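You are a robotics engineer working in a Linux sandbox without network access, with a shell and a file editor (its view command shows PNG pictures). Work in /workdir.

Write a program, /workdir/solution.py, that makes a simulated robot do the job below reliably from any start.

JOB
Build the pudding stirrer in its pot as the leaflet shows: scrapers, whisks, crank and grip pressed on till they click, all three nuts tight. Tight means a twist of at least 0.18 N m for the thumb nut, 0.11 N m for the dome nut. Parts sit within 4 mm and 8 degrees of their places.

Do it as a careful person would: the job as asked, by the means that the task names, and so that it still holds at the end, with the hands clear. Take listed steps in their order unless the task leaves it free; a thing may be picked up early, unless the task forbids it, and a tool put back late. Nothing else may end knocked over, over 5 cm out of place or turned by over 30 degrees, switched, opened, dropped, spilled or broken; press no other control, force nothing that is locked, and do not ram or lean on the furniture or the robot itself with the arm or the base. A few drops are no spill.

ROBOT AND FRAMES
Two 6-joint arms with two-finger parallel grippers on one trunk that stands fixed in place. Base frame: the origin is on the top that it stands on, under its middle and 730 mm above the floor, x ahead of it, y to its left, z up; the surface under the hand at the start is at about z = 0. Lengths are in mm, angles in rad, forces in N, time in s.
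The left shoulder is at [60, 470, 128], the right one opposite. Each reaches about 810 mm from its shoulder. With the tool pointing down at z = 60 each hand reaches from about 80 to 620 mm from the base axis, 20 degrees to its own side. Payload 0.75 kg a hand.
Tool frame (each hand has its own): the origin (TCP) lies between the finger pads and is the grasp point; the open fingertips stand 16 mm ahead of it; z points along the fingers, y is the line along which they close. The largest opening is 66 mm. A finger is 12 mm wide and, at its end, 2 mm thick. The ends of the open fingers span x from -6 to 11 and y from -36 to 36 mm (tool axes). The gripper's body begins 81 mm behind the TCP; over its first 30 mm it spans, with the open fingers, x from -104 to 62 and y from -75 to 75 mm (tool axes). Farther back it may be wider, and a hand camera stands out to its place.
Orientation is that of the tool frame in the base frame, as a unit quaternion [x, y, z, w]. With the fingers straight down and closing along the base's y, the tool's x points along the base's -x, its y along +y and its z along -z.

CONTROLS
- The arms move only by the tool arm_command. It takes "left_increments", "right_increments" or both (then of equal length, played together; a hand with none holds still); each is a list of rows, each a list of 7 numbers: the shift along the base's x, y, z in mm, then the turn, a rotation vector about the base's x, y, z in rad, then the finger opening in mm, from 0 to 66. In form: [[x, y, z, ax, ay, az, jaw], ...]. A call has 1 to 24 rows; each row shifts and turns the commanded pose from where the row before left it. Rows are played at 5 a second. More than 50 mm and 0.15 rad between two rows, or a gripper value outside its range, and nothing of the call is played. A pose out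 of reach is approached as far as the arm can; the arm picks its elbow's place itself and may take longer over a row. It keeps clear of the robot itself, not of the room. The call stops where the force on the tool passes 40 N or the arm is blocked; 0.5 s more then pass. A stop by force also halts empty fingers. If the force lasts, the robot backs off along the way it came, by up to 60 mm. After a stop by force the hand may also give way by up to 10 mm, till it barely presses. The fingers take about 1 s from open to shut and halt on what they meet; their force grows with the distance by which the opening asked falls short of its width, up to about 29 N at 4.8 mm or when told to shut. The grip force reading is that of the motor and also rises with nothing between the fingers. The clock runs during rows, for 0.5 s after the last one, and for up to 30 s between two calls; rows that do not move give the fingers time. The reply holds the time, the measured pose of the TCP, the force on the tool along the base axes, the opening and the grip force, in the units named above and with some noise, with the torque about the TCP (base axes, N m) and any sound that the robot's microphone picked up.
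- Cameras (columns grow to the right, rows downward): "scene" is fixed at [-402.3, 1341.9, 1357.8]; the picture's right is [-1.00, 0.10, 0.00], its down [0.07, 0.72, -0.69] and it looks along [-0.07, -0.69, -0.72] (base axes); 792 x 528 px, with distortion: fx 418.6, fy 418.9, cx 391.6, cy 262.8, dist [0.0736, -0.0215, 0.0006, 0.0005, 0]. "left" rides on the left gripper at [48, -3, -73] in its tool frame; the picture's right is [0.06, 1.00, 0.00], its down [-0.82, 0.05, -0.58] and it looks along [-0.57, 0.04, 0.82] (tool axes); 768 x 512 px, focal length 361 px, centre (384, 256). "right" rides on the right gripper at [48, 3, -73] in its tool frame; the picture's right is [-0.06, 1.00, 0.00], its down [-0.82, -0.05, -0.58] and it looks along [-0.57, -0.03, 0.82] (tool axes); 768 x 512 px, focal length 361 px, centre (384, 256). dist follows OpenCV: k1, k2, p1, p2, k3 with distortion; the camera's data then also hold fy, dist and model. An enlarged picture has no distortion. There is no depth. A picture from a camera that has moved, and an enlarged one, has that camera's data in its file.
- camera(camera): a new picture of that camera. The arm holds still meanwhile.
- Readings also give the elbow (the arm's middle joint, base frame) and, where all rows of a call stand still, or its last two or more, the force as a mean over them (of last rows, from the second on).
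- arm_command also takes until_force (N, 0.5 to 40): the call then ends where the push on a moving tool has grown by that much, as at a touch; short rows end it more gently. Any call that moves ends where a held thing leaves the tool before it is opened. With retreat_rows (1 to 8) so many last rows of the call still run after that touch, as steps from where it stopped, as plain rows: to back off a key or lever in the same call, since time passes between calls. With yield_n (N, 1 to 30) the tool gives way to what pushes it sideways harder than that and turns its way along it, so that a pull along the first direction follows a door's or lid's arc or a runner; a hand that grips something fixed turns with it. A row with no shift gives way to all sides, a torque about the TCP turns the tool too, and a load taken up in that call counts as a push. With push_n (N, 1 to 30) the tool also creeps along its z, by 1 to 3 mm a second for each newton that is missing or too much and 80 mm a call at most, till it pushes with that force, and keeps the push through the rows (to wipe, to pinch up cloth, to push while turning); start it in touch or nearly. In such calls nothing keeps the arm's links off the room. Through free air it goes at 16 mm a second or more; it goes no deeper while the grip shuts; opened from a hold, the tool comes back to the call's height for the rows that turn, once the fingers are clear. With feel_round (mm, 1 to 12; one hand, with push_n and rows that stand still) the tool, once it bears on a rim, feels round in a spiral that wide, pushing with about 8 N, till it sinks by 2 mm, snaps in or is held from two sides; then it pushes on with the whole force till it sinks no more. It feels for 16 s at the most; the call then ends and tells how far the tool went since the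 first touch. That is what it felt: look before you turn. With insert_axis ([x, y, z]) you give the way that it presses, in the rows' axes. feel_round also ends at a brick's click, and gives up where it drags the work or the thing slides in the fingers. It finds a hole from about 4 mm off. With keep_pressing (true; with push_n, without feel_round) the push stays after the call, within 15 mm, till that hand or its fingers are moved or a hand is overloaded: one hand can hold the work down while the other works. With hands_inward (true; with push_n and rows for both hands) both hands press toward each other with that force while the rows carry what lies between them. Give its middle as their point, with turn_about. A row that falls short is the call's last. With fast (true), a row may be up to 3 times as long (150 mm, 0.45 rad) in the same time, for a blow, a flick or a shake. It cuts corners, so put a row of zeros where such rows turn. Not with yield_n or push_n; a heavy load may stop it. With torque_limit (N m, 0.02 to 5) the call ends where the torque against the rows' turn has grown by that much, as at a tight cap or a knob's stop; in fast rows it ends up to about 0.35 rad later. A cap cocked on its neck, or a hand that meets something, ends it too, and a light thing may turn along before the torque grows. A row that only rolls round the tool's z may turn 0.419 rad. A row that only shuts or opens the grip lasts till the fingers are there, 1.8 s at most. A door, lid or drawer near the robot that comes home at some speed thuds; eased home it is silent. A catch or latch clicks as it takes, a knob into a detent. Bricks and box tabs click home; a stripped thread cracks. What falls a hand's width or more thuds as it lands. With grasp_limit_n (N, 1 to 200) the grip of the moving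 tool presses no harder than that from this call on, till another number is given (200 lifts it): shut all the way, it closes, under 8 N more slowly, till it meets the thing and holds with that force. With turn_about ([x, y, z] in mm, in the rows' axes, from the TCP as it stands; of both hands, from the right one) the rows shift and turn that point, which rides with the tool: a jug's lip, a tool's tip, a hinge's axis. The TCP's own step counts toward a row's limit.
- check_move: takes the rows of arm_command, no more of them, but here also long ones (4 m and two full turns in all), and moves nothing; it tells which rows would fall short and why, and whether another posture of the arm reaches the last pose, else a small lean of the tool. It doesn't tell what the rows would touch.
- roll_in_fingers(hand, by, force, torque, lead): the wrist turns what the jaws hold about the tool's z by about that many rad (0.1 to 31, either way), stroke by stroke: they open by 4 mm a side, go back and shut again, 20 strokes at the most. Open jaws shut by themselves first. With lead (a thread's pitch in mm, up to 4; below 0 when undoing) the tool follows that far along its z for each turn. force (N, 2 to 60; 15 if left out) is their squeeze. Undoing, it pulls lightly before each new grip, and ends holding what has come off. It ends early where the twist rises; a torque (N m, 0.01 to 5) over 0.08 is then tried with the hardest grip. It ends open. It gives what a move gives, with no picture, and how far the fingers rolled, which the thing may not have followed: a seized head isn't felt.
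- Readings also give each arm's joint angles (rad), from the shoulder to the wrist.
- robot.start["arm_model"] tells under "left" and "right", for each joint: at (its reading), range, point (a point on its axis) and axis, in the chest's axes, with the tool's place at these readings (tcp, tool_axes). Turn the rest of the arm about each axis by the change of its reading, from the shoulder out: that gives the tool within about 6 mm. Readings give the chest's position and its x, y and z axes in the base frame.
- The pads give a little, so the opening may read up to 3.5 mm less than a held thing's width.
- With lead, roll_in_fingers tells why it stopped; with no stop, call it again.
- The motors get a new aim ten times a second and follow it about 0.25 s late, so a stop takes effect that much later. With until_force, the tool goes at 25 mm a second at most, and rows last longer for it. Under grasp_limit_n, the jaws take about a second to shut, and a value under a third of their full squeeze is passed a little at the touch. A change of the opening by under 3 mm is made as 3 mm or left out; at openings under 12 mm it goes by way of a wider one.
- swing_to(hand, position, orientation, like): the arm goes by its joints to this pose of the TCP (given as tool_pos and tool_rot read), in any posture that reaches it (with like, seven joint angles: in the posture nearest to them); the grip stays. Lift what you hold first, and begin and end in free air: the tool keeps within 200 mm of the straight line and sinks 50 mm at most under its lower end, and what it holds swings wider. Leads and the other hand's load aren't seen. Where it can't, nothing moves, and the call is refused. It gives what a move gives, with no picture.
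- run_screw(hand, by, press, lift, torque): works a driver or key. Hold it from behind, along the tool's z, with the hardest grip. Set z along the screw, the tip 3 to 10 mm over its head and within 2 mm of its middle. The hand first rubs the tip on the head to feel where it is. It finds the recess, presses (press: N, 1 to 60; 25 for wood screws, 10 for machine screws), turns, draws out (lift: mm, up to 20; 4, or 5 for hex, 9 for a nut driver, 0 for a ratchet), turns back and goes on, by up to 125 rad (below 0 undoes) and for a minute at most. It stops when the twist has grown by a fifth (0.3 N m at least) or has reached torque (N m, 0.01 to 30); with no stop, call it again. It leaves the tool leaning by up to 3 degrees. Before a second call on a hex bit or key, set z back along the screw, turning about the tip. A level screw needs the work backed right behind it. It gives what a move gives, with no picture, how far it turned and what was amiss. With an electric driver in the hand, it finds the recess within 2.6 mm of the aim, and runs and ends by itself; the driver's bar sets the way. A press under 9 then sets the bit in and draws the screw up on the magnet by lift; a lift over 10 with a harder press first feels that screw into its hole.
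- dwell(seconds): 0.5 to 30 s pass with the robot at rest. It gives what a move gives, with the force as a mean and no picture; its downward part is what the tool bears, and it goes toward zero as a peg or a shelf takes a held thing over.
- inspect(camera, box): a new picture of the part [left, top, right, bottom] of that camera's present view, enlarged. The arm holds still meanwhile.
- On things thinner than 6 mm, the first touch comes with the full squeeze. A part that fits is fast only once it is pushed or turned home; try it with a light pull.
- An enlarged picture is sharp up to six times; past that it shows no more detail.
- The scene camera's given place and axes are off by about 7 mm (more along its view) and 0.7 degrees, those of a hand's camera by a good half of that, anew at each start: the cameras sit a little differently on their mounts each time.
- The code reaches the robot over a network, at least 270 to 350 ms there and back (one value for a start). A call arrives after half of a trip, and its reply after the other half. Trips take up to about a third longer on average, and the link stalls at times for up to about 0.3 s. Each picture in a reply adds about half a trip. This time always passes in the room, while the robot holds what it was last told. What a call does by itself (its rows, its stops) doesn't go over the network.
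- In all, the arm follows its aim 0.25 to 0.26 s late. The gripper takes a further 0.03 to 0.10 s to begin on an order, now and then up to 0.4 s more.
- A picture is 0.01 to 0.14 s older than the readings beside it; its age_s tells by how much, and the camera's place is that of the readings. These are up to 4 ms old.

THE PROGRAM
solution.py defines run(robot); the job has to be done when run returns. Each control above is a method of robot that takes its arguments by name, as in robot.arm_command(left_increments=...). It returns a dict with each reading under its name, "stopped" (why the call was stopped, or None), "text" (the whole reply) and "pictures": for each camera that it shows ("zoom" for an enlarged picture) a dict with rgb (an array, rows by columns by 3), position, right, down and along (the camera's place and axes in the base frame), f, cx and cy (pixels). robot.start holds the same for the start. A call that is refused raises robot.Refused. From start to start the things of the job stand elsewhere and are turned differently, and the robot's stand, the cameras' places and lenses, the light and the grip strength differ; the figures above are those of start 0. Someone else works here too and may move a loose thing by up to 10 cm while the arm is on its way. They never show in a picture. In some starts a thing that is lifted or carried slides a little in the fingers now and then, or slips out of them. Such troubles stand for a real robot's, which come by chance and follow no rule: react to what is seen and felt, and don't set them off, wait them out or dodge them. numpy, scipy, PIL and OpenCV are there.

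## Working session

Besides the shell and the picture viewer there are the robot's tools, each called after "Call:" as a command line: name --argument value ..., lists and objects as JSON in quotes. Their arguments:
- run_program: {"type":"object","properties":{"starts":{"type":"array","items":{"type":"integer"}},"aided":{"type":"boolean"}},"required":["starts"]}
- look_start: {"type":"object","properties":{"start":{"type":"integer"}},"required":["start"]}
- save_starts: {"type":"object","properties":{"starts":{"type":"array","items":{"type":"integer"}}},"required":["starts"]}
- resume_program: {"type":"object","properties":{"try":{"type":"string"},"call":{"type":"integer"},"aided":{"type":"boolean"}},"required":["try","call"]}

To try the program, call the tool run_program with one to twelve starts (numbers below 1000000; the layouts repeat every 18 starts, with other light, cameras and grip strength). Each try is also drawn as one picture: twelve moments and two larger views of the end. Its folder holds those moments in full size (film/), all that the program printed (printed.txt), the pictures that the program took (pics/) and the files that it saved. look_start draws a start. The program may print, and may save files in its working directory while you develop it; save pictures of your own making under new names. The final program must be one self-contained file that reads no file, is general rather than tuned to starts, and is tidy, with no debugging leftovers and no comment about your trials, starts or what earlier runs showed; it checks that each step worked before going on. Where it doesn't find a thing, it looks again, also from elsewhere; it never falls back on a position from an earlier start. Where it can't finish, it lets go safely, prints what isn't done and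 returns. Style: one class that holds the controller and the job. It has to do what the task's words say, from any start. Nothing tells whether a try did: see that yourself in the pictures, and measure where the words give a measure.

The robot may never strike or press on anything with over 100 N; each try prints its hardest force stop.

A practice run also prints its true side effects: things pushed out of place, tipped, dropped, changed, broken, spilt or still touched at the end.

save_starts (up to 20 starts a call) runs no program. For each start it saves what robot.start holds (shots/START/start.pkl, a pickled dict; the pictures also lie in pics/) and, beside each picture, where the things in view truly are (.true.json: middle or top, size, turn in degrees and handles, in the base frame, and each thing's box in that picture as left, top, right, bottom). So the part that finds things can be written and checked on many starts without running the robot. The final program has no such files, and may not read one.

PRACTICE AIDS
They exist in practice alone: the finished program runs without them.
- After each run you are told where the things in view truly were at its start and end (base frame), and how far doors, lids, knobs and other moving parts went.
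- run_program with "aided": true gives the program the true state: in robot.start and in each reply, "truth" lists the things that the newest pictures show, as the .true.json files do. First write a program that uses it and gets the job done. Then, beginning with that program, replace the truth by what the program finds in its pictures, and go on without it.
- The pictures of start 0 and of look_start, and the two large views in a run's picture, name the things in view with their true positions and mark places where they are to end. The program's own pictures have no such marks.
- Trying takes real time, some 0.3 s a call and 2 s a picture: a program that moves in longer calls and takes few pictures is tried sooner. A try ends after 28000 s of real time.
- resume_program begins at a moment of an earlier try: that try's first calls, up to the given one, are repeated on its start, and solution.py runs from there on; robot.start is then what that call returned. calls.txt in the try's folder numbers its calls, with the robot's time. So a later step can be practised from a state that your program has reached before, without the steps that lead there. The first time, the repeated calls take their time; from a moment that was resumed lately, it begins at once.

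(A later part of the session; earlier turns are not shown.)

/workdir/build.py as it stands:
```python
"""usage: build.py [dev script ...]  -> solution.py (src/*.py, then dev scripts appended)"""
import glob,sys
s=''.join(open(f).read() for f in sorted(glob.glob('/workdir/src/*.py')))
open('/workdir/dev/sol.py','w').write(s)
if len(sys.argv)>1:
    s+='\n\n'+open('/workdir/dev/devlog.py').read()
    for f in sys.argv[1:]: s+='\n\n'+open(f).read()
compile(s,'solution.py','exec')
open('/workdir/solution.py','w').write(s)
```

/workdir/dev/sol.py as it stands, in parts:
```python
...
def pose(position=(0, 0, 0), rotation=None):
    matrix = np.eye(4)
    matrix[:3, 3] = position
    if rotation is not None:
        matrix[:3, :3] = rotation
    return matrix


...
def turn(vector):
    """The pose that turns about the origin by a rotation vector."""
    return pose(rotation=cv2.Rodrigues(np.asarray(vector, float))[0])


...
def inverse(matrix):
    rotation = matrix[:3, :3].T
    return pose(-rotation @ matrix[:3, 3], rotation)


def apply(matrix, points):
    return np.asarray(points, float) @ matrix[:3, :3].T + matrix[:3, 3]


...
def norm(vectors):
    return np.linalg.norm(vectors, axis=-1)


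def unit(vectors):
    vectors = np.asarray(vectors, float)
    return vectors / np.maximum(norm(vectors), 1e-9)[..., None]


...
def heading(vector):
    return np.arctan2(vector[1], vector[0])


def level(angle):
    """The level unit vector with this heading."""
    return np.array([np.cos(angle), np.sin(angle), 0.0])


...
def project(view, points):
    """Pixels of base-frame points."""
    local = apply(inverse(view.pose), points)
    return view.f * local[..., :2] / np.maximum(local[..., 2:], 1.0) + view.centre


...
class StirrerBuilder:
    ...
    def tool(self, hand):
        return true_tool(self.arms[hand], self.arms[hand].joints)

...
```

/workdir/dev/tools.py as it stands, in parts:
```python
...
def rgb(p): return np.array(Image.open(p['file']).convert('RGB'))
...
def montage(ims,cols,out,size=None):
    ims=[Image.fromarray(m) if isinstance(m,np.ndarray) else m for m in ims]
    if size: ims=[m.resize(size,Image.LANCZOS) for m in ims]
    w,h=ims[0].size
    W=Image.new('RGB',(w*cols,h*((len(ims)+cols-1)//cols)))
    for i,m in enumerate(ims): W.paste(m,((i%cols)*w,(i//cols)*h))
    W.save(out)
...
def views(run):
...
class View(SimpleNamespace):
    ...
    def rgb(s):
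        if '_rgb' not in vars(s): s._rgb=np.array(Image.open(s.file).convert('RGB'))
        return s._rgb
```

View /workdir/pics/cu/a.png

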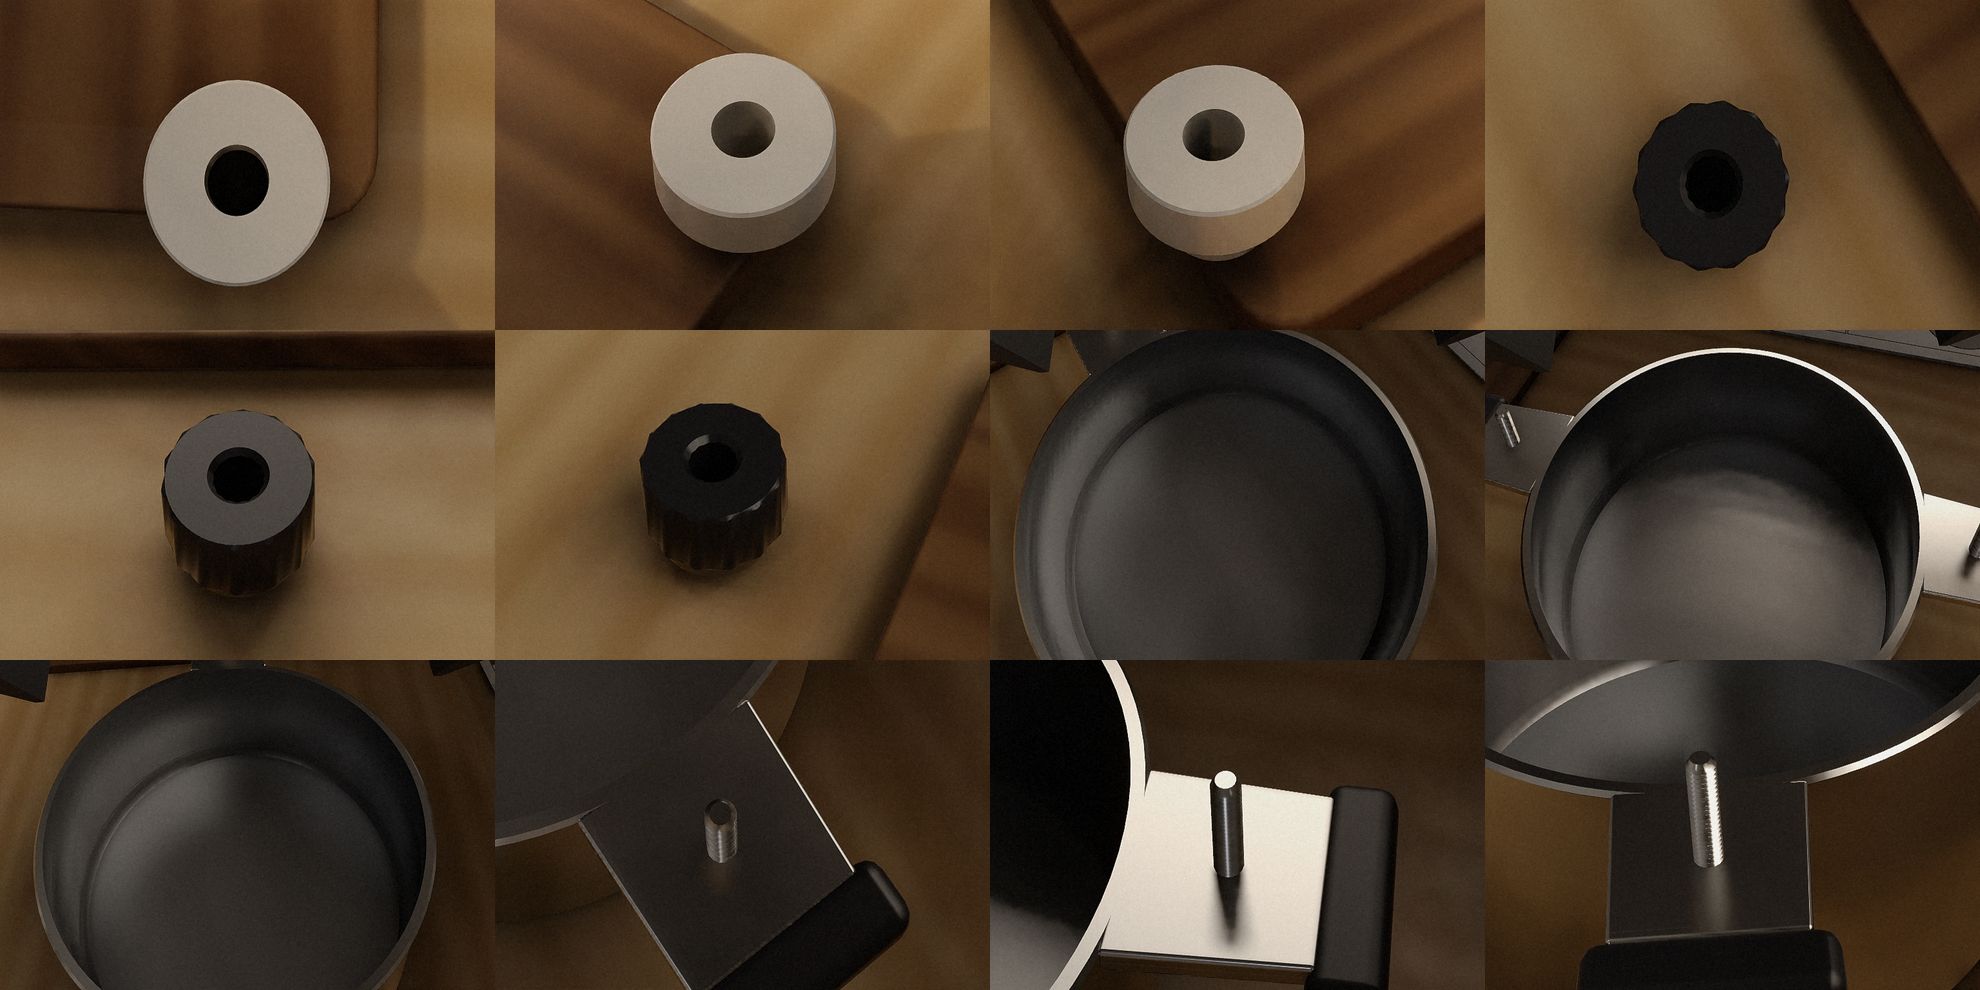

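View /workdir/pics/cu/b.png

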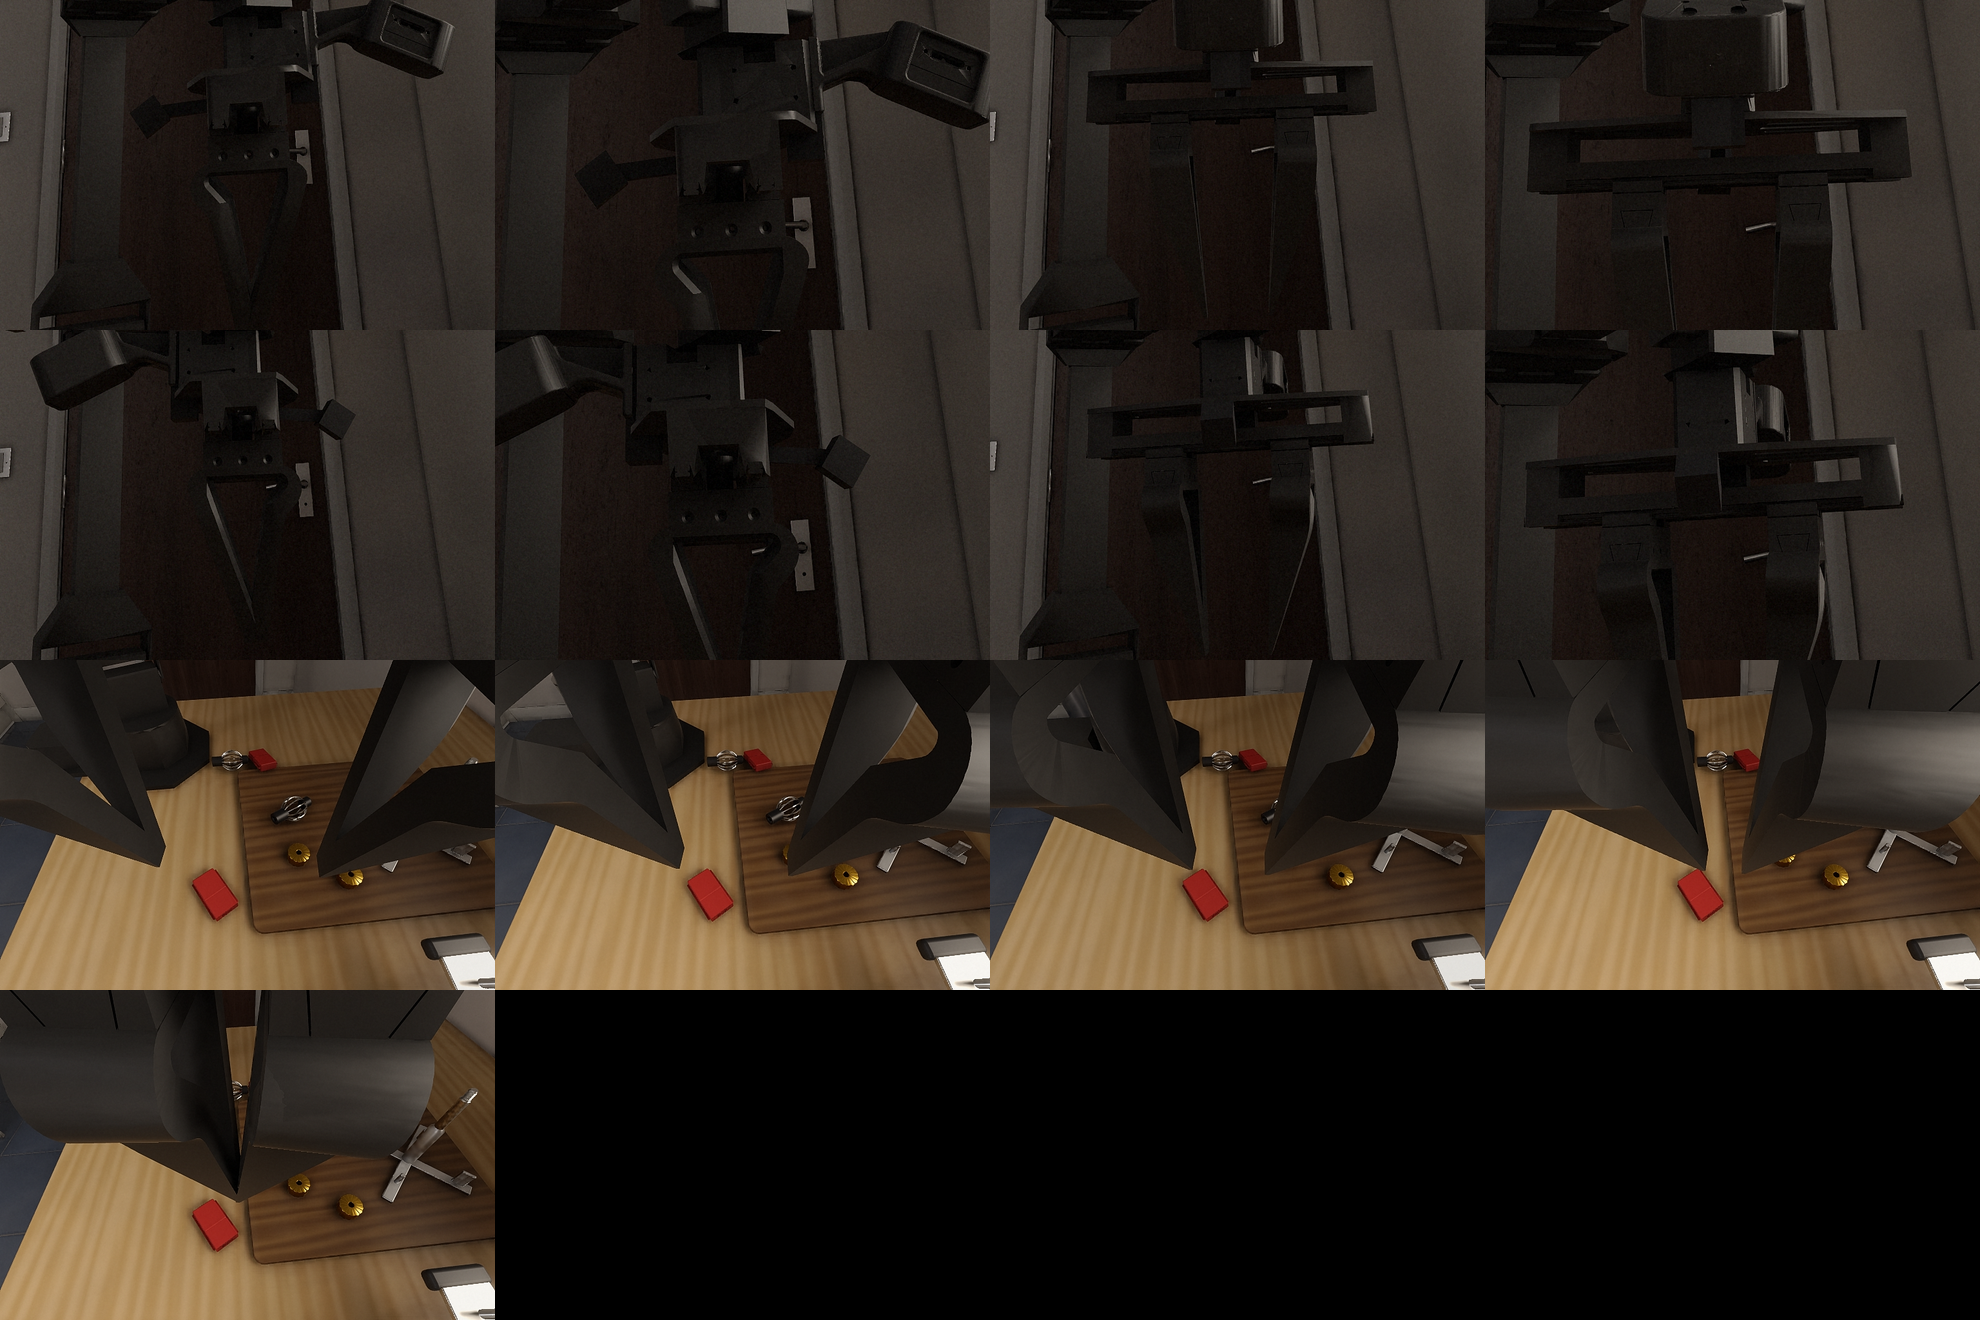

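```bash
cd /workdir/dev && cat >> tools.py <<'E'
def ortho(v,plane,xr,yr,s=4,grid=10,gain=1,gamma=1):
    """picture on a plane (pose; x right, y down), with mm grid"""
    K=np.array([[v.f,0,v.centre[0]],[0,v.f,v.centre[1]],[0,0,1]])
    H=K@(np.linalg.inv(v.pose)@plane)[:3,[0,1,3]]@np.array([[1/s,0,xr[0]],[0,1/s,yr[0]],[0,0,1]])
    im=cv2.warpPerspective(v.rgb,H,(int((xr[1]-xr[0])*s),int((yr[1]-yr[0])*s)),flags=cv2.INTER_CUBIC|cv2.WARP_INVERSE_MAP)
    im=(np.clip(im/255*gain,0,1)**gamma*255).astype(np.uint8); o=im.copy()
    for x in range(int(np.ceil(xr[0]/grid))*grid,int(xr[1]),grid):
        u=int(round((x-xr[0])*s)); cv2.line(o,(u,0),(u,o.shape[0]),(0,255,255) if x else (255,0,0),1); cv2.putText(im,str(x),(u+1,10),0,.33,(255,255,0))
    for y in range(int(np.ceil(yr[0]/grid))*grid,int(yr[1]),grid):
        u=int(round((y-yr[0])*s)); cv2.line(o,(0,u),(o.shape[1],u),(0,255,255) if y else (255,0,0),1); cv2.putText(im,str(y),(1,u-1),0,.33,(255,255,0))
    return cv2.addWeighted(im,.75,o,.25,0)
E
python3 - <<'E'
from tools import *
from sol import *
V={v.index:v for v in views('../runs/012_start10')}
P1=pose((0,-15,0),np.c_[X,Z,-Y]); P2=pose((0,0,0),np.c_[Y,Z,X])
for i in (38,41,44,47): print(apply(inverse(V[i].tool),V[i+1].pose[:3,3]))
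montage([ortho(V[39],V[38].tool@P1,(-120,90),(-150,30),s=4.5,gain=3.5,gamma=.7),ortho(V[42],V[41].tool@P2,(-105,105),(-150,30),s=4.5,gain=3.5,gamma=.7)],2,'../pics/cu/b.png')
E
```

```text
[  -0.45 -396.73  -66.34]
[-400.98    2.01  -55.09]
[  1.1  400.5  -46.62]
[392.68 -64.75 -55.61]
```

View /workdir/pics/cu/b.png

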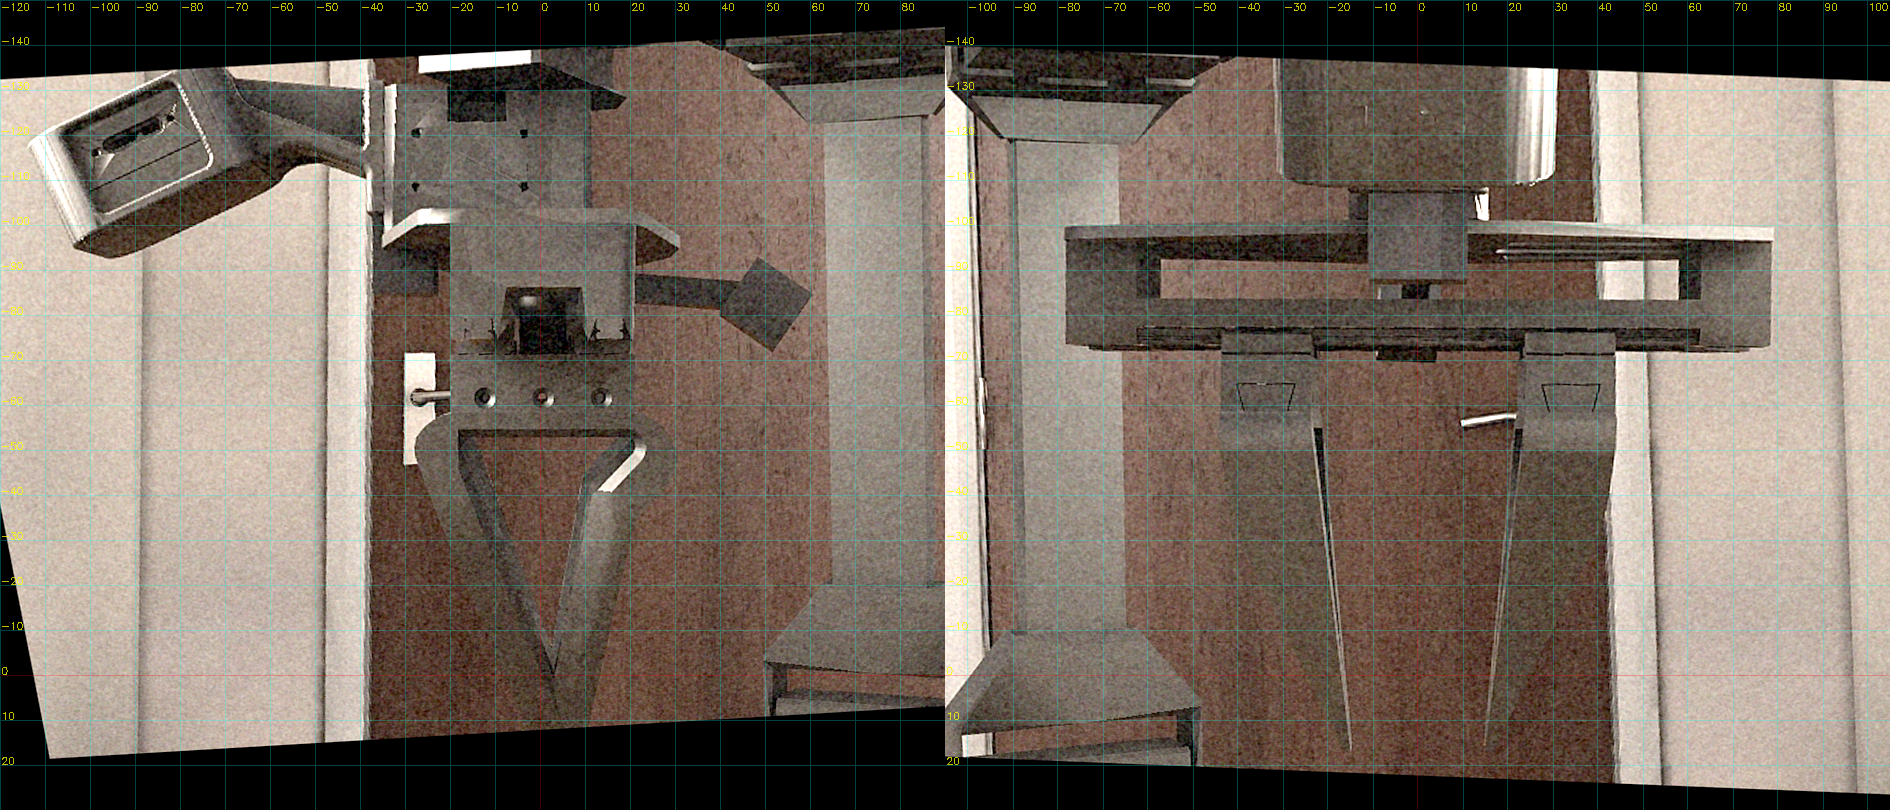

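```bash
cd /workdir
cd dev && python3 - <<'E'
from tools import *
from sol import *
V={v.index:v for v in views('../runs/011_start0')}
def side(v,c,axis=Z):
    d=np.array(c)-v.pose[:3,3]; r=unit(np.cross(d,axis)); return pose(c,np.c_[r,-axis,np.cross(r,-axis)])
def flat(c,yaw): return pose(c)@turn(np.radians(yaw)*Z)@turn(np.pi*X)
ims=[ortho(V[40],side(V[40],(330,410,10)),(-25,25),(-70,5),s=10,grid=5,gamma=.6),
ortho(V[46],side(V[46],(330,330,10)),(-25,25),(-50,25),s=10,grid=5,gamma=.6),
ortho(V[84],side(V[84],(314,-388,0)),(-25,25),(-50,25),s=10,grid=5,gamma=.8),
ortho(V[95],side(V[95],(181,-313,0)),(-25,25),(-50,25),s=10,grid=5,gamma=.5),
ortho(V[98],flat((379,-319,22),104),(-25,25),(-37.5,37.5),s=10,grid=5,gamma=.7),
ortho(V[33],flat((240,444,23),-31),(-25,25),(-37.5,37.5),s=10,grid=5,gamma=.7),
ortho(V[53],flat((295,540,27),-5),(-25,25),(-37.5,37.5),s=10,grid=5,gamma=.6),
ortho(V[87],flat((299,-190,18),0),(-22,28),(-47,47),s=8,grid=5,gamma=.6)[:750]]
montage(ims,4,'../pics/cu/b.png')
E
```

```text
(no output)
```

View /workdir/pics/cu/b.png

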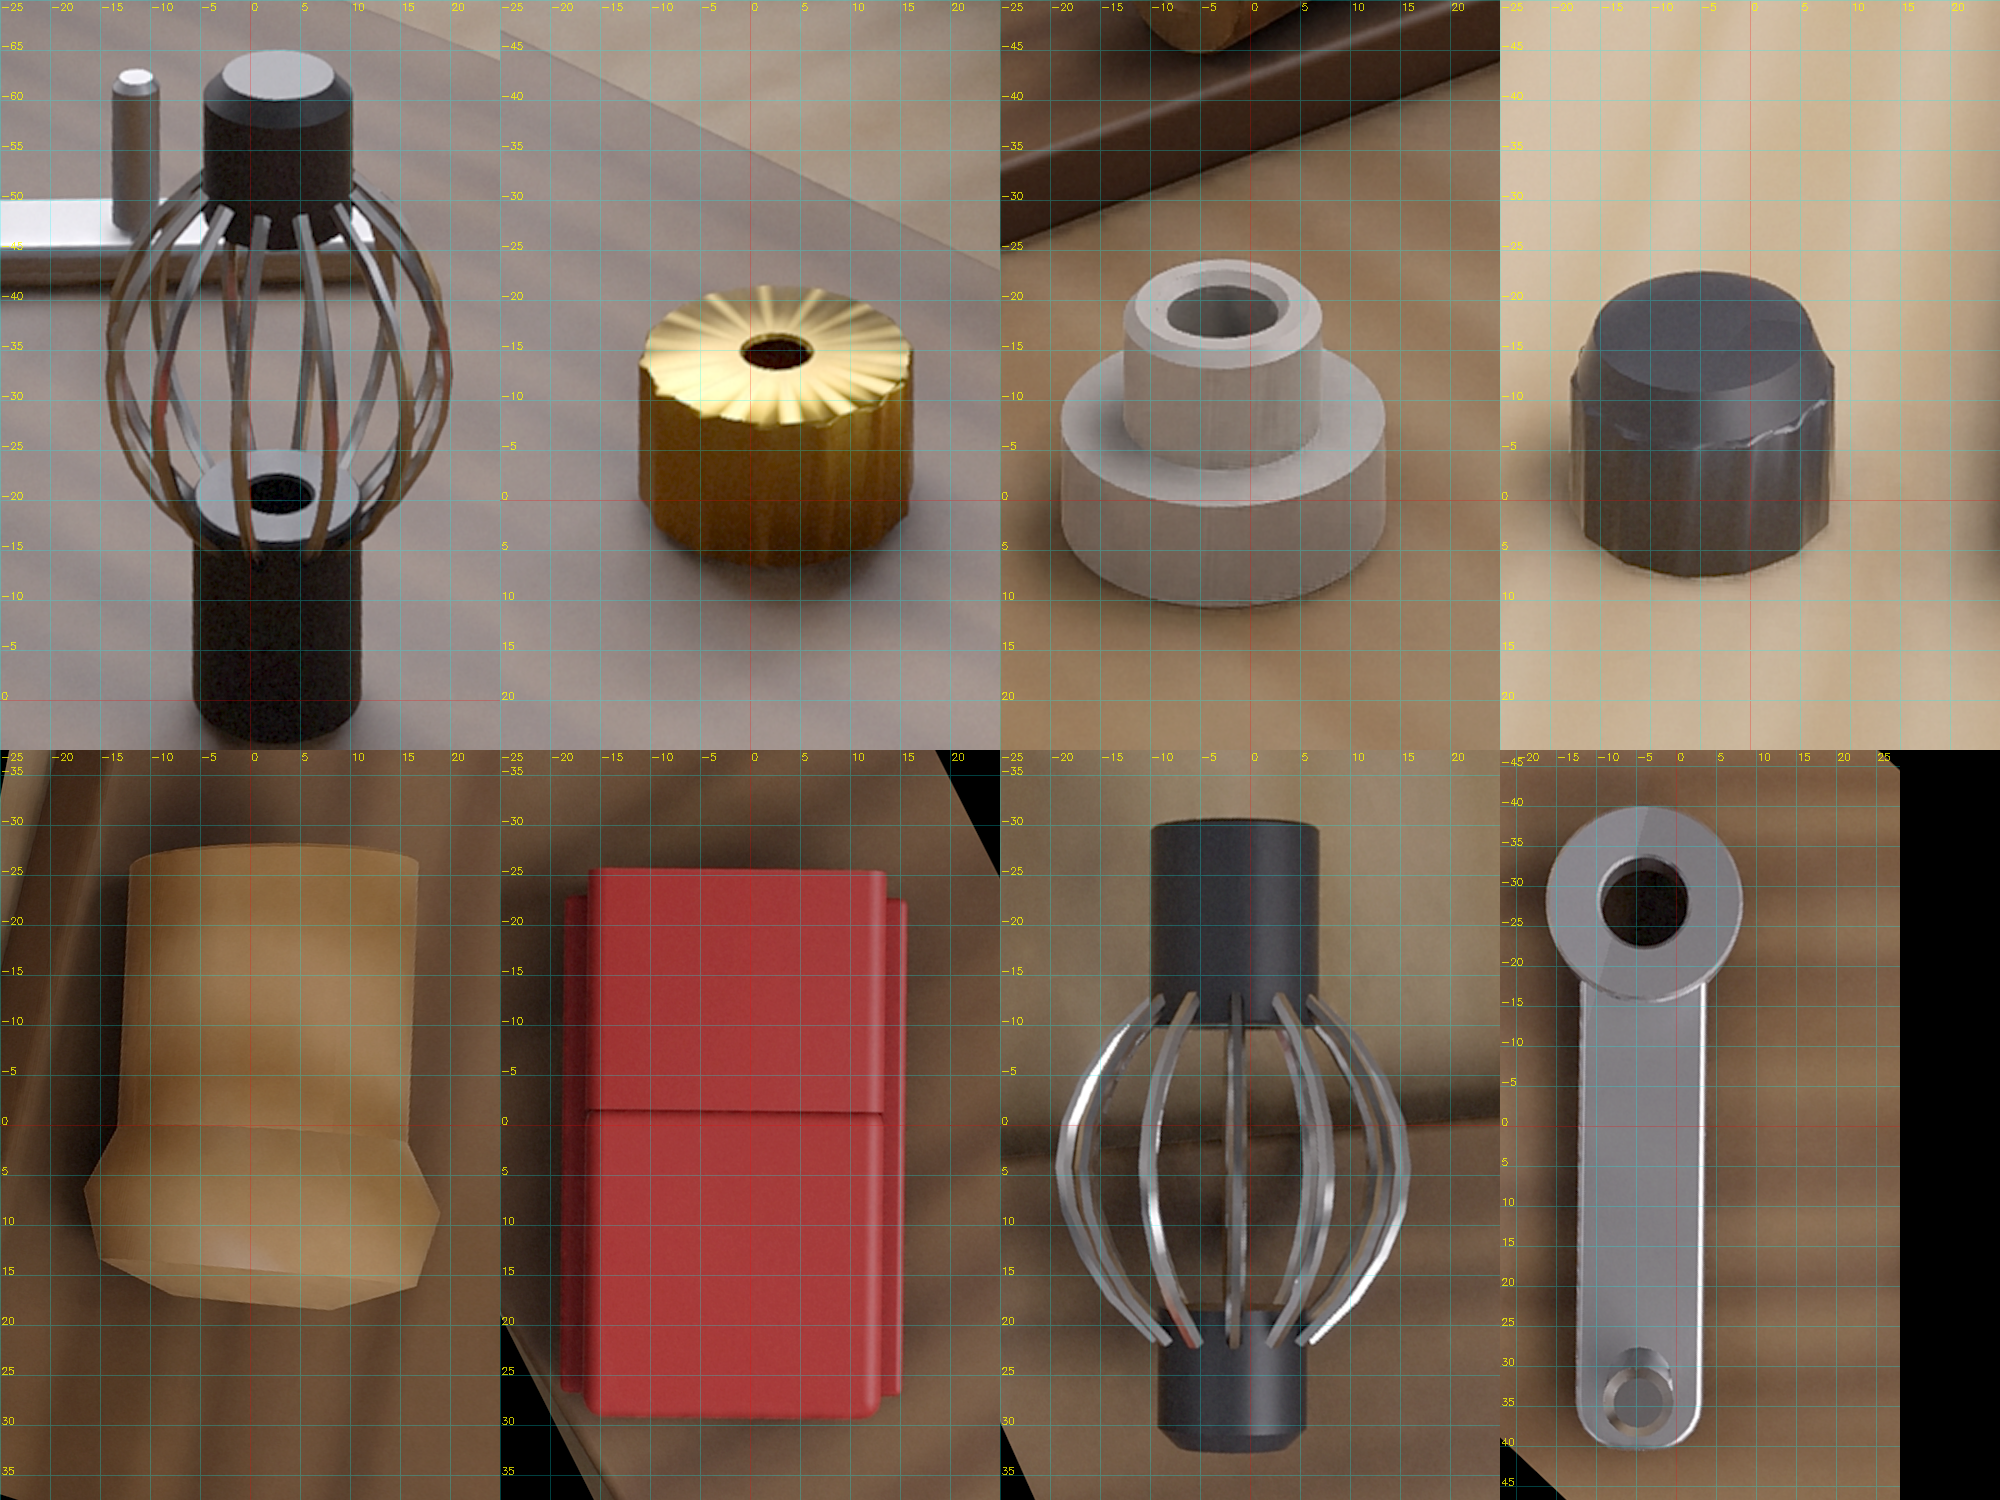

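```bash
cd /workdir && cat > src/20_shapes.py <<'E'
# ---------------------------------------------------------------- shapes

def circle(radius, height, at=(0, 0), count=None):
    angles = np.linspace(0, 2 * np.pi, count or int(np.clip(4 * radius, 16, 96)), endpoint=False)
    return np.c_[at[0] + radius * np.cos(angles), at[1] + radius * np.sin(angles), np.full(len(angles), height)]


def oblong(length, width, height, corner=0.0, at=(0, 0)):
    """The outline of a level rectangle, with rounded corners where a radius is given."""
    arc = np.linspace(0, np.pi / 2, 5) if corner else [0.0]
    return np.array([np.array([at[0] + x * (length / 2 - corner), at[1] + y * (width / 2 - corner), height])
                     + corner * level(angle + quarter * np.pi / 2)
                     for quarter, (x, y) in enumerate(((1, 1), (-1, 1), (-1, -1), (1, -1))) for angle in arc])


def solid(*rings, drawn=True):
    """A convex solid from level outlines, lowest first: its planes, and its edges with their two faces."""
    rings = np.array(rings, float)
    following = np.roll(rings, -1, 1)
    sides = unit(np.cross((following - rings)[:-1] + (following - rings)[1:], rings[1:] - rings[:-1]))
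    faces = np.concatenate([np.broadcast_to(-Z, sides[:1].shape), sides, np.broadcast_to(Z, sides[:1].shape)])
    edges = np.concatenate([np.stack([rings, following, faces[:-1], faces[1:]], 2),
                            np.stack([rings[:-1], rings[1:], np.roll(sides, 1, 1), sides], 2)]).reshape(-1, 4, 3)
    normals = np.vstack([-Z, Z, sides.reshape(-1, 3)])
    planes = np.c_[normals, (normals @ rings.reshape(-1, 3).T).max(1)]
    return SimpleNamespace(planes=[planes], edges=edges if drawn else edges[:0], corners=rings.reshape(-1, 3))


def lathe(*profile, at=(0, 0), drawn=True):
    """A round solid from pairs of radius and height."""
    count = len(circle(max(radius for radius, _ in profile), 0))
    return solid(*[circle(radius, height, at, count) for radius, height in profile], drawn=drawn)


def block(length, width, low, high, corner=0.0, at=(0, 0), bevel=0.0, drawn=True):
    """A box; with a bevel, its upper and lower edges are rounded."""
    steps = [(bevel * (1 - np.sin(angle)), bevel * (1 - np.cos(angle))) for angle in np.linspace(0, np.pi / 2, 5)]
    steps = steps if bevel else [(0, 0)]
    levels = [(inset, low + rise) for inset, rise in steps] + [(inset, high - rise) for inset, rise in steps[::-1]]
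    return solid(*[oblong(length - 2 * inset, width - 2 * inset, height, corner and max(corner - inset, 0.05), at)
                   for inset, height in levels], drawn=drawn)


def mark(outline, normal):
    """A closed line on a face, such as the mouth of a hole."""
    outline = np.array(outline, float)
    normals = np.broadcast_to(normal, outline.shape)
    return SimpleNamespace(planes=[], corners=outline,
                           edges=np.stack([outline, np.roll(outline, -1, 0), normals, normals], 1))


def shape(*pieces, spacing=1.5):
    """Solids and marks joined into one body, with points spread along all edges."""
    edges = np.concatenate([piece.edges for piece in pieces])
    lengths = norm(edges[:, 1] - edges[:, 0])
    counts = np.maximum(np.round(lengths / spacing), 1).astype(int)
    owner = np.repeat(np.arange(len(edges)), counts)
    share = (np.arange(len(owner)) - (np.cumsum(counts) - counts)[owner] + 0.5) / counts[owner]
    start, end, normals = edges[owner, 0], edges[owner, 1], edges[owner, 2:]
    bend = (normals[:, 0] * normals[:, 1]).sum(1)
    planes = [planes for piece in pieces for planes in piece.planes]
    corners = np.vstack([piece.corners for piece in pieces])
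    middle = (corners.min(0) + corners.max(0)) / 2
    return SimpleNamespace(points=start + share[:, None] * (end - start), tangents=unit(end - start), normals=normals,
                           lengths=(lengths / counts)[owner], sharp=(bend < 0.89) | (bend > 1 - 1e-9),
                           planes=np.vstack(planes), firsts=np.cumsum([0] + [len(each) for each in planes[:-1]]),
                           corners=corners, middle=middle, radius=norm(corners - middle).max(),
                           edges=edges, owner=owner, share=share)


def depth_inside(body, points):
    """How deep points, given in the body's own frame, lie inside it; below 0 they are outside."""
    beyond = points @ body.planes[:, :3].T - body.planes[:, 3]
    return -np.maximum.reduceat(beyond, body.firsts, 1).min(1)


def hidden_by(body, points, eye):
    """Which points the body hides from an eye; all in the body's own frame."""
    normals = body.planes[:, :3].astype(np.float32).T
    beyond = points.astype(np.float32) @ normals - (body.planes[:, 3] - 0.05).astype(np.float32)
    slope = (eye - points).astype(np.float32) @ normals
    crossing = -beyond / np.where(np.abs(slope) < 1e-6, np.float32(1e-6), slope)
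    enters = np.maximum.reduceat(np.where(slope <= -1e-6, crossing, 0), body.firsts, 1)
    leaves = np.minimum.reduceat(np.where(slope > -1e-6, crossing, 1), body.firsts, 1)
    return (np.maximum(enters, 0) < np.minimum(leaves, 1)).any(1)


E
cat > src/30_fitting.py <<'E'
# ---------------------------------------------------------------- fitting shapes to pictures

def prepared(view):
    """The picture as smoothed log brightness, and the edge strength that stands out from its grain."""
    if not hasattr(view, "tones"):
        view.tones = cv2.GaussianBlur(np.log(view.rgb.astype(np.float32) + 20), (0, 0), 1.0)
        view.grain = max(3.0 * np.median(norm(np.diff(view.tones[::4], axis=1))), 0.02)
    return view.tones


def sample(image, pixels):
    pixels = pixels.astype(np.float32)
    return cv2.remap(image, pixels[..., 0], pixels[..., 1], cv2.INTER_LINEAR, borderMode=cv2.BORDER_REPLICATE)


def seen_edges(body, place, view, others=(), most=350):
    """The edge points of a placed body that a picture shows, with their pixels and normals there."""
    eye = view.pose[:3, 3]
    own_eye = apply(inverse(place), eye)
    facing = np.einsum("nkj,nj->nk", body.normals, own_eye - body.points) > 0
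    chosen = np.flatnonzero((facing[:, 0] != facing[:, 1]) | (facing[:, 0] & body.sharp))
    pixels = project(view, apply(place, body.points[chosen]))
    chosen = chosen[((pixels > 3) & (pixels < np.array(view.rgb.shape[1::-1]) - 4)).all(1)]
    chosen = chosen[::len(chosen) // most + 1]
    for other, there in ((body, place), *others, *view.fingers):
        back = inverse(there)
        chosen = chosen[~hidden_by(other, apply(back @ place, body.points[chosen]), apply(back, eye))]
    points = apply(place, body.points[chosen])
    pixels = project(view, points)
    along = project(view, points + 0.1 * body.tangents[chosen] @ place[:3, :3].T) - pixels
    scale = view.f / np.maximum(apply(inverse(view.pose), points)[:, 2], 1.0)
    return SimpleNamespace(points=points, pixels=pixels, normals=unit(along)[:, ::-1] * (1, -1), scale=scale,
                           weights=body.lengths[chosen] * norm(along) / (0.1 * scale), chosen=chosen)


def edge_candidates(view, edges, span):
    """Offsets and strengths of the picture's edges across each edge point."""
    steps = np.arange(-span, span + 1.0)
    across = edges.pixels[:, None] + steps[:, None] * edges.normals[:, None]
    aside = edges.normals[:, None, ::-1] * (2.0, -2.0)
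    profile = sum(sample(prepared(view), across + side * aside) for side in (-1, 0, 1)) / 3
    slope = norm(profile[:, 2:] - profile[:, :-2]) / 2
    before, here, after = slope[:, :-2], slope[:, 1:-1], slope[:, 2:]
    peak = (here > before) & (here >= after)
    offsets = steps[2:-2] + peak * 0.5 * (after - before) / np.maximum(2 * here - before - after, 1e-9)
    return offsets, peak * here ** 2 / (here ** 2 + view.grain ** 2)


def fit_shape(body, place, views, others=(), reach=3.0, play=(20, 20, 20, 0.5, 0.5, 0.5), axes=None):
    """Refine a pose on the pictures' edges; returns it with the share of edges that agree.

    play is how far the pose is expected to be off, along and about the given axes. Each
    picture may also slide a little, for what the calibration leaves over.
    """
    axes = np.eye(3) if axes is None else axes[:3, :3]
    stiffness = np.r_[1 / np.array(play, float) ** 2, np.full(2 * len(views), 1 / 0.25 ** 2)]
    total, score = np.zeros(len(stiffness)), 0.0
    for width in [reach / 1.8 ** k for k in range(9) if reach / 1.8 ** k > 0.3] + [0.22, 0.18]:
        middle, blocks = apply(place, body.middle), []
        for k, view in enumerate(views):
            edges = seen_edges(body, place, view, others)
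            if len(edges.points) < 5:
                continue
            sight = edges.points - view.pose[:3, 3]
            normal = unit(np.cross(sight, edges.normals[:, ::-1] * (1, -1) @ view.pose[:3, :2].T))
            normal *= np.sign((normal * (edges.normals @ view.pose[:3, :2].T)).sum(1))[:, None]
            per_mm = ((project(view, edges.points + 0.1 * normal) - edges.pixels) * edges.normals).sum(1) / 0.1
            spread = np.maximum(width, 0.9 / per_mm)
            offsets, strengths = edge_candidates(view, edges, int(np.median(per_mm * (2.5 * spread + 0.6))) + 3)
            rows = np.zeros((len(normal), len(total)))
            rows[:, :6] = np.c_[normal @ axes, np.cross(edges.points - middle, normal) @ axes]
            rows[:, 6 + 2 * k:8 + 2 * k] = edges.normals
            blocks.append((rows, offsets / per_mm[:, None], strengths, spread, edges.weights / edges.weights.sum()))
        if not blocks:
            return place, 0.0
        total_before, step = np.r_[total[:6], np.zeros(len(total) - 6)], np.r_[np.zeros(6), total[6:]]
        for _ in range(4):
            system, pull, scores = np.diag(stiffness), -stiffness * total_before, []
            for rows, offsets, strengths, spread, weights in blocks:
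                likely = strengths * np.exp(-0.5 * ((offsets - (rows @ step)[:, None]) / spread[:, None]) ** 2)
                best = likely.argmax(1)[:, None]
                likely, offset = (np.take_along_axis(values, best, 1)[:, 0] for values in (likely, offsets))
                weight = 40 * weights * likely / (likely + 0.25) / spread ** 2
                system, pull = system + rows.T @ (rows * weight[:, None]), pull + rows.T @ (weight * offset)
                scores.append(weights @ likely)
            step, score = np.linalg.solve(system, pull), np.sum(scores) / len(views)
        total = total_before + step
        place = pose(middle + axes @ step[:3]) @ turn(axes @ step[3:6]) @ pose(-middle) @ place
    return place, score


E
cat > dev/meas.py <<'E'
from tools import *
from sol import *
import sol
def load_views(run):
    V={v.index:v for v in views(run)}
    for v in V.values():
        if not hasattr(v,'fingers'): v.fingers=[]
    return V
def overlay(body,place,v,others=(),crop=True,size=440,gamma=.65,mg=12):
    e=seen_edges(body,place,v,others,most=3000)
    im=((v.rgb/255)**gamma*255).astype(np.uint8)
    if len(e.pixels)==0: return cv2.resize(im,(size,size))
    lo,hi=e.pixels.min(0)-mg,e.pixels.max(0)+mg; c=(lo+hi)/2; r=(hi-lo).max()/2; s=size/(2*r)
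    M=np.array([[-s,0,size/2+s*c[0]],[0,-s,size/2+s*c[1]]])
    im=cv2.warpAffine(im,M,(size,size),flags=cv2.INTER_CUBIC)
    for p in e.pixels@M[:,:2].T+M[:,2]: cv2.circle(im,tuple(int(round(x*16)) for x in p),10,(0,255,0),-1,cv2.LINE_AA,4)
    return im
def fit_params(make,par,cases,free=None,iters=5):
    """cases: [[place,views,play]]"""
    par=dict(par); free=list(free or par)
    for it,width in enumerate(np.geomspace(1.0,.18,iters)):
        body=make(**par); D=[]
        for n in free:
            b=make(**{**par,n:par[n]+1e-3}); assert b.edges.shape==body.edges.shape,n
            e=b.edges[body.owner]; D.append((e[:,0]+body.share[:,None]*(e[:,1]-e[:,0])-body.points)/1e-3)
        D=np.array(D); H=np.eye(len(free))/1.0; g=np.zeros(len(free)); S=[]
        for c in cases:
            c[0],sc=fit_shape(body,c[0],c[1],reach=max(width*2,.5),play=c[2]); S.append(sc)
            A=[];r=[];W=[]
            for k,v in enumerate(c[1]):
                e=seen_edges(body,c[0],v,most=2000)
                if len(e.points)<5: continue
                J=np.stack([((project(v,e.points+.1*a)-e.pixels)*e.normals).sum(1)/.1/e.scale for a in np.eye(3)],1)
                off,st=edge_candidates(v,e,int(np.median(e.scale)*(3*width+.6))+3); off=off/e.scale[:,None]
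                rows=np.zeros((len(J),len(free)+6+2*len(c[1])))
                rows[:,:len(free)]=np.einsum('pnj,nj->np',D[:,e.chosen]@c[0][:3,:3].T,J)
                rows[:,len(free):len(free)+6]=np.c_[J,np.cross(e.points-c[0][:3,3],J)]
                rows[:,len(free)+6+2*k:len(free)+8+2*k]=e.normals
                sp=np.maximum(width,1/e.scale); sh=np.zeros(2)
                for _ in range(4):
                    l=st*np.exp(-.5*((off-(e.normals@sh)[:,None])/sp[:,None])**2); j=l.argmax(1); i=np.arange(len(j))
                    w=l[i,j]/(l[i,j]+.25)*e.weights/sp**2*.3; o=off[i,j]
                    sh=np.linalg.solve(e.normals.T@(e.normals*w[:,None])+np.eye(2),e.normals.T@(w*o))
                A.append(rows); r.append(o); W.append(w)
            A=np.vstack(A); r=np.concatenate(r); W=np.concatenate(W)
            M=A.T@(A*W[:,None])+np.diag(np.r_[np.zeros(len(free)),1/np.array(c[2],float)**2,np.full(2*len(c[1]),16)]); b=A.T@(W*r); n=len(free)
            K=np.linalg.solve(M[n:,n:],np.c_[M[n:,:n],b[n:]])
            H+=M[:n,:n]-M[:n,n:]@K[:,:n]; g+=b[:n]-M[:n,n:]@K[:,n]
        d=np.linalg.solve(H,g)
        for n,x in zip(free,d): par[n]+=x
    print({n:round(float(par[n]),2) for n in free},'sd',np.sqrt(np.diag(np.linalg.inv(H))),'scores',np.array(S))
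    body=make(**par)
    for c in cases: print('   mid',apply(c[0],body.middle),'axis',c[0][:3,2],'yaw',round(np.degrees(heading(c[0][:3,0])),1))
    return par,body
def from_truth(t,middle):
    return pose(t[0])@turn(np.radians(t[1])*Z)@turn(np.radians(t[2])*X)@pose(-np.array(middle,float))
E
python3 build.py; cd dev; cat > m1.py <<'E'
from meas import *
V=load_views('../runs/011_start0'); W=load_views('../runs/012_start10')
def vs(V,a,b): return [V[i] for i in range(a,b+1)]
F=(20,20,20,.5,.5,.5); ims=[]
def go(name,make,par,cases,free=None):
    body=make(**par); print(name)
    C=[]
    for t,v in cases:
        best=max((fit_shape(body,from_truth((t[0],t[1],t[2]*s),body.middle)@pose(body.middle)@turn(f*np.pi*X)@pose(-body.middle),v,reach=4) for s in((1,-1) if 0<t[2]<170 else(1,)) for f in (0,)),key=lambda x:x[1])
        C.append([best[0],v,F])
    par,body=fit_params(make,par,C,free)
    for c in C[:2]:
        for v in (c[1][0],c[1][-1]): ims.append(overlay(body,c[0],v,size=330))
def whisk(r1,h1,r2,h2,top,ch,rh): return shape(lathe((r1-.5,0),(r1,.5),(r1,h1)),lathe((r2,h2),(r2,top-ch),(r2-ch,top)),mark(circle(rh,h1),Z),mark(circle(rh+1,0),-Z))
go('whisk',whisk,dict(r1=8.4,h1=20,r2=7.4,h2=48,top=62,ch=2,rh=3.3),[(((330,410,41),0,0),vs(V,37,42)),(((295,540,27),-5,90),vs(V,53,58))])
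def nut(r,h,rh): return shape(lathe((r,0),(r,h)),mark(circle(rh,h),Z))
go('nut',nut,dict(r=13.3,h=14,rh=3.3),[(((330,330,17),0,0),vs(V,43,47)),(((248,306,17),0,0),vs(V,59,63))])
def bush(r1,h1,r2,h,rh,c,c2): return shape(lathe((r1-c,0),(r1,c),(r1,h1)),lathe((r2,h1),(r2,h-c2),(r2-c2,h)),mark(circle(rh,h),Z),mark(circle(rh,1),-Z))
go('bush',bush,dict(r1=9.9,h1=11,r2=16.1,h=21,rh=5.6,c=1.2,c2=.5),[(((314,-388,11),0,180),vs(V,81,86)),(((216,-454,21),0,0),vs(W,26,28))])
def dome(r,h1,r2,h2,h,rh): return shape(lathe((r,0),(r,h1),(r2,h2),(r2*.5,h)),mark(circle(rh,0),-Z))
go('dome',dome,dict(r=12.8,h1=14,r2=10.8,h2=18.6,h=20,rh=4.9),[(((181,-313,10),0,0),vs(V,92,95)),(((173,-262,10),0,180),vs(W,29,31))])
def grip(r,h1,r2,h2,r3,h3,r4,h,rh): return shape(lathe((r,0),(r,h1)),lathe((r,h1),(r2,h2),(r3,h3),(r4,h)),mark(circle(rh,0),-Z))
go('grip',grip,dict(r=11.1,h1=27,r2=13.4,h2=33,r3=12,h3=40,r4=6,h=44,rh=5.1),[(((379,-319,22),104,86),vs(V,96,101))])
def crank(r,h,rh,w,t,end,px,pr,ph,c): return shape(lathe((r,0),(r,h)),mark(circle(rh,h),Z),block(end-5,w,0,t,6.5,((end+5)/2,0),.8),lathe((pr,t),(pr,ph-c),(pr-c,ph),at=(px,0)))
go('crank',crank,dict(r=11.9,h=14,rh=5.4,w=16,t=8,end=68,px=60,pr=4.1,ph=34,c=1.5),[(((299,-190,27),-90,0),vs(V,87,91))])
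def scr(w,t,h,g,rw,rt,r0,r1,sw,st): return shape(block(w,t,0,g,2),block(w,t,g,h,2.05,bevel=2),block(rw,rt,r0,r1),mark(oblong(sw,st,0),-Z))
go('scraper',scr,dict(w=30,t=13,h=55,g=24,rw=34,rt=2,r0=2.5,r1=52.5,sw=17,st=5),[(((240,444,17),-31,90),vs(V,33,36)),(((227,253,7),-103,90),vs(V,48,52))])
montage(ims,6,'../pics/cu/b.png')
E
time python3 m1.py
```

```text
whisk
{'r1': 8.42, 'h1': 19.82, 'r2': 7.48, 'h2': 48.03, 'top': 61.97, 'ch': 2.0, 'rh': 3.56} sd [0.01 0.04 0.02 0.05 0.04 0.03 0.04] scores [0.76 0.73]
   mid [327.27 408.98  41.61] axis [-0.  0.  1.] yaw -0.8
   mid [293.4  538.82  27.66] axis [-0.09 -1.   -0.  ] yaw -5.3
nut
{'r': 13.35, 'h': 13.78, 'rh': 3.3} sd [0.02 0.05 0.04] scores [0.69 0.71]
   mid [327.22 329.26  17.89] axis [-0.01 -0.01  1.  ] yaw 20.9
   mid [245.09 305.39  17.24] axis [-0.  0.  1.] yaw -90.0
bush
{'r1': 9.84, 'h1': 11.0, 'r2': 16.04, 'h': 20.5, 'rh': 5.57, 'c': 1.2, 'c2': 0.02} sd [0.02 0.04 0.02 0.05 0.04 0.03 0.03] scores [0.89 0.93]
   mid [ 308.71 -389.57   11.66] axis [ 0.01 -0.   -1.  ] yaw 3.2
   mid [ 212.96 -453.45   20.2 ] axis [-0. -0.  1.] yaw -10.1
dome
{'r': 12.83, 'h1': 12.73, 'r2': 11.02, 'h2': 16.88, 'h': 19.95, 'rh': 5.41} sd [0.02 0.2  0.03 0.07 0.11 0.04] scores [0.68 0.71]
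   mid [ 176.05 -313.47    9.92] axis [-0.    0.01  1.  ] yaw 35.8
   mid [ 169.41 -261.95    9.54] axis [-0.02 -0.02 -1.  ] yaw 10.4
grip
{'r': 11.03, 'h1': 27.23, 'r2': 13.55, 'h2': 33.55, 'r3': 11.96, 'h3': 40.77, 'r4': 5.85, 'h': 43.76, 'rh': 5.28} sd [0.02 0.04 0.04 0.06 0.06 0.06 0.24 0.09 0.07] scores [0.74]
   mid [ 374.32 -320.39   23.07] axis [0.99 0.14 0.07] yaw 99.1
crank
{'r': 12.02, 'h': 13.23, 'rh': 5.46, 'w': 15.95, 't': 7.72, 'end': 68.01, 'px': 58.91, 'pr': 4.0, 'ph': 33.81, 'c': 1.22} sd [0.02 0.08 0.04 0.05 0.09 0.07 0.06 0.02 0.09 0.05] scores [0.82]
   mid [ 294.73 -190.54   27.2 ] axis [-0.  0.  1.] yaw -90.6
scraper
{'w': 29.51, 't': 13.49, 'h': 54.77, 'g': 24.03, 'rw': 34.13, 'rt': 1.8, 'r0': 2.48, 'r1': 52.6, 'sw': 14.89, 'st': 4.88} sd [0.04 0.05 0.04 0.03 0.04 0.05 0.08 0.07 0.28 0.18] scores [0.76 0.69]
   mid [237.43 443.44  17.66] axis [-0.52 -0.85  0.  ] yaw -31.6
   mid [224.   252.48   6.98] axis [-0.97  0.23 -0.  ] yaw -103.1
real	0m7.458s
user	0m6.892s
sys	0m0.516s
```

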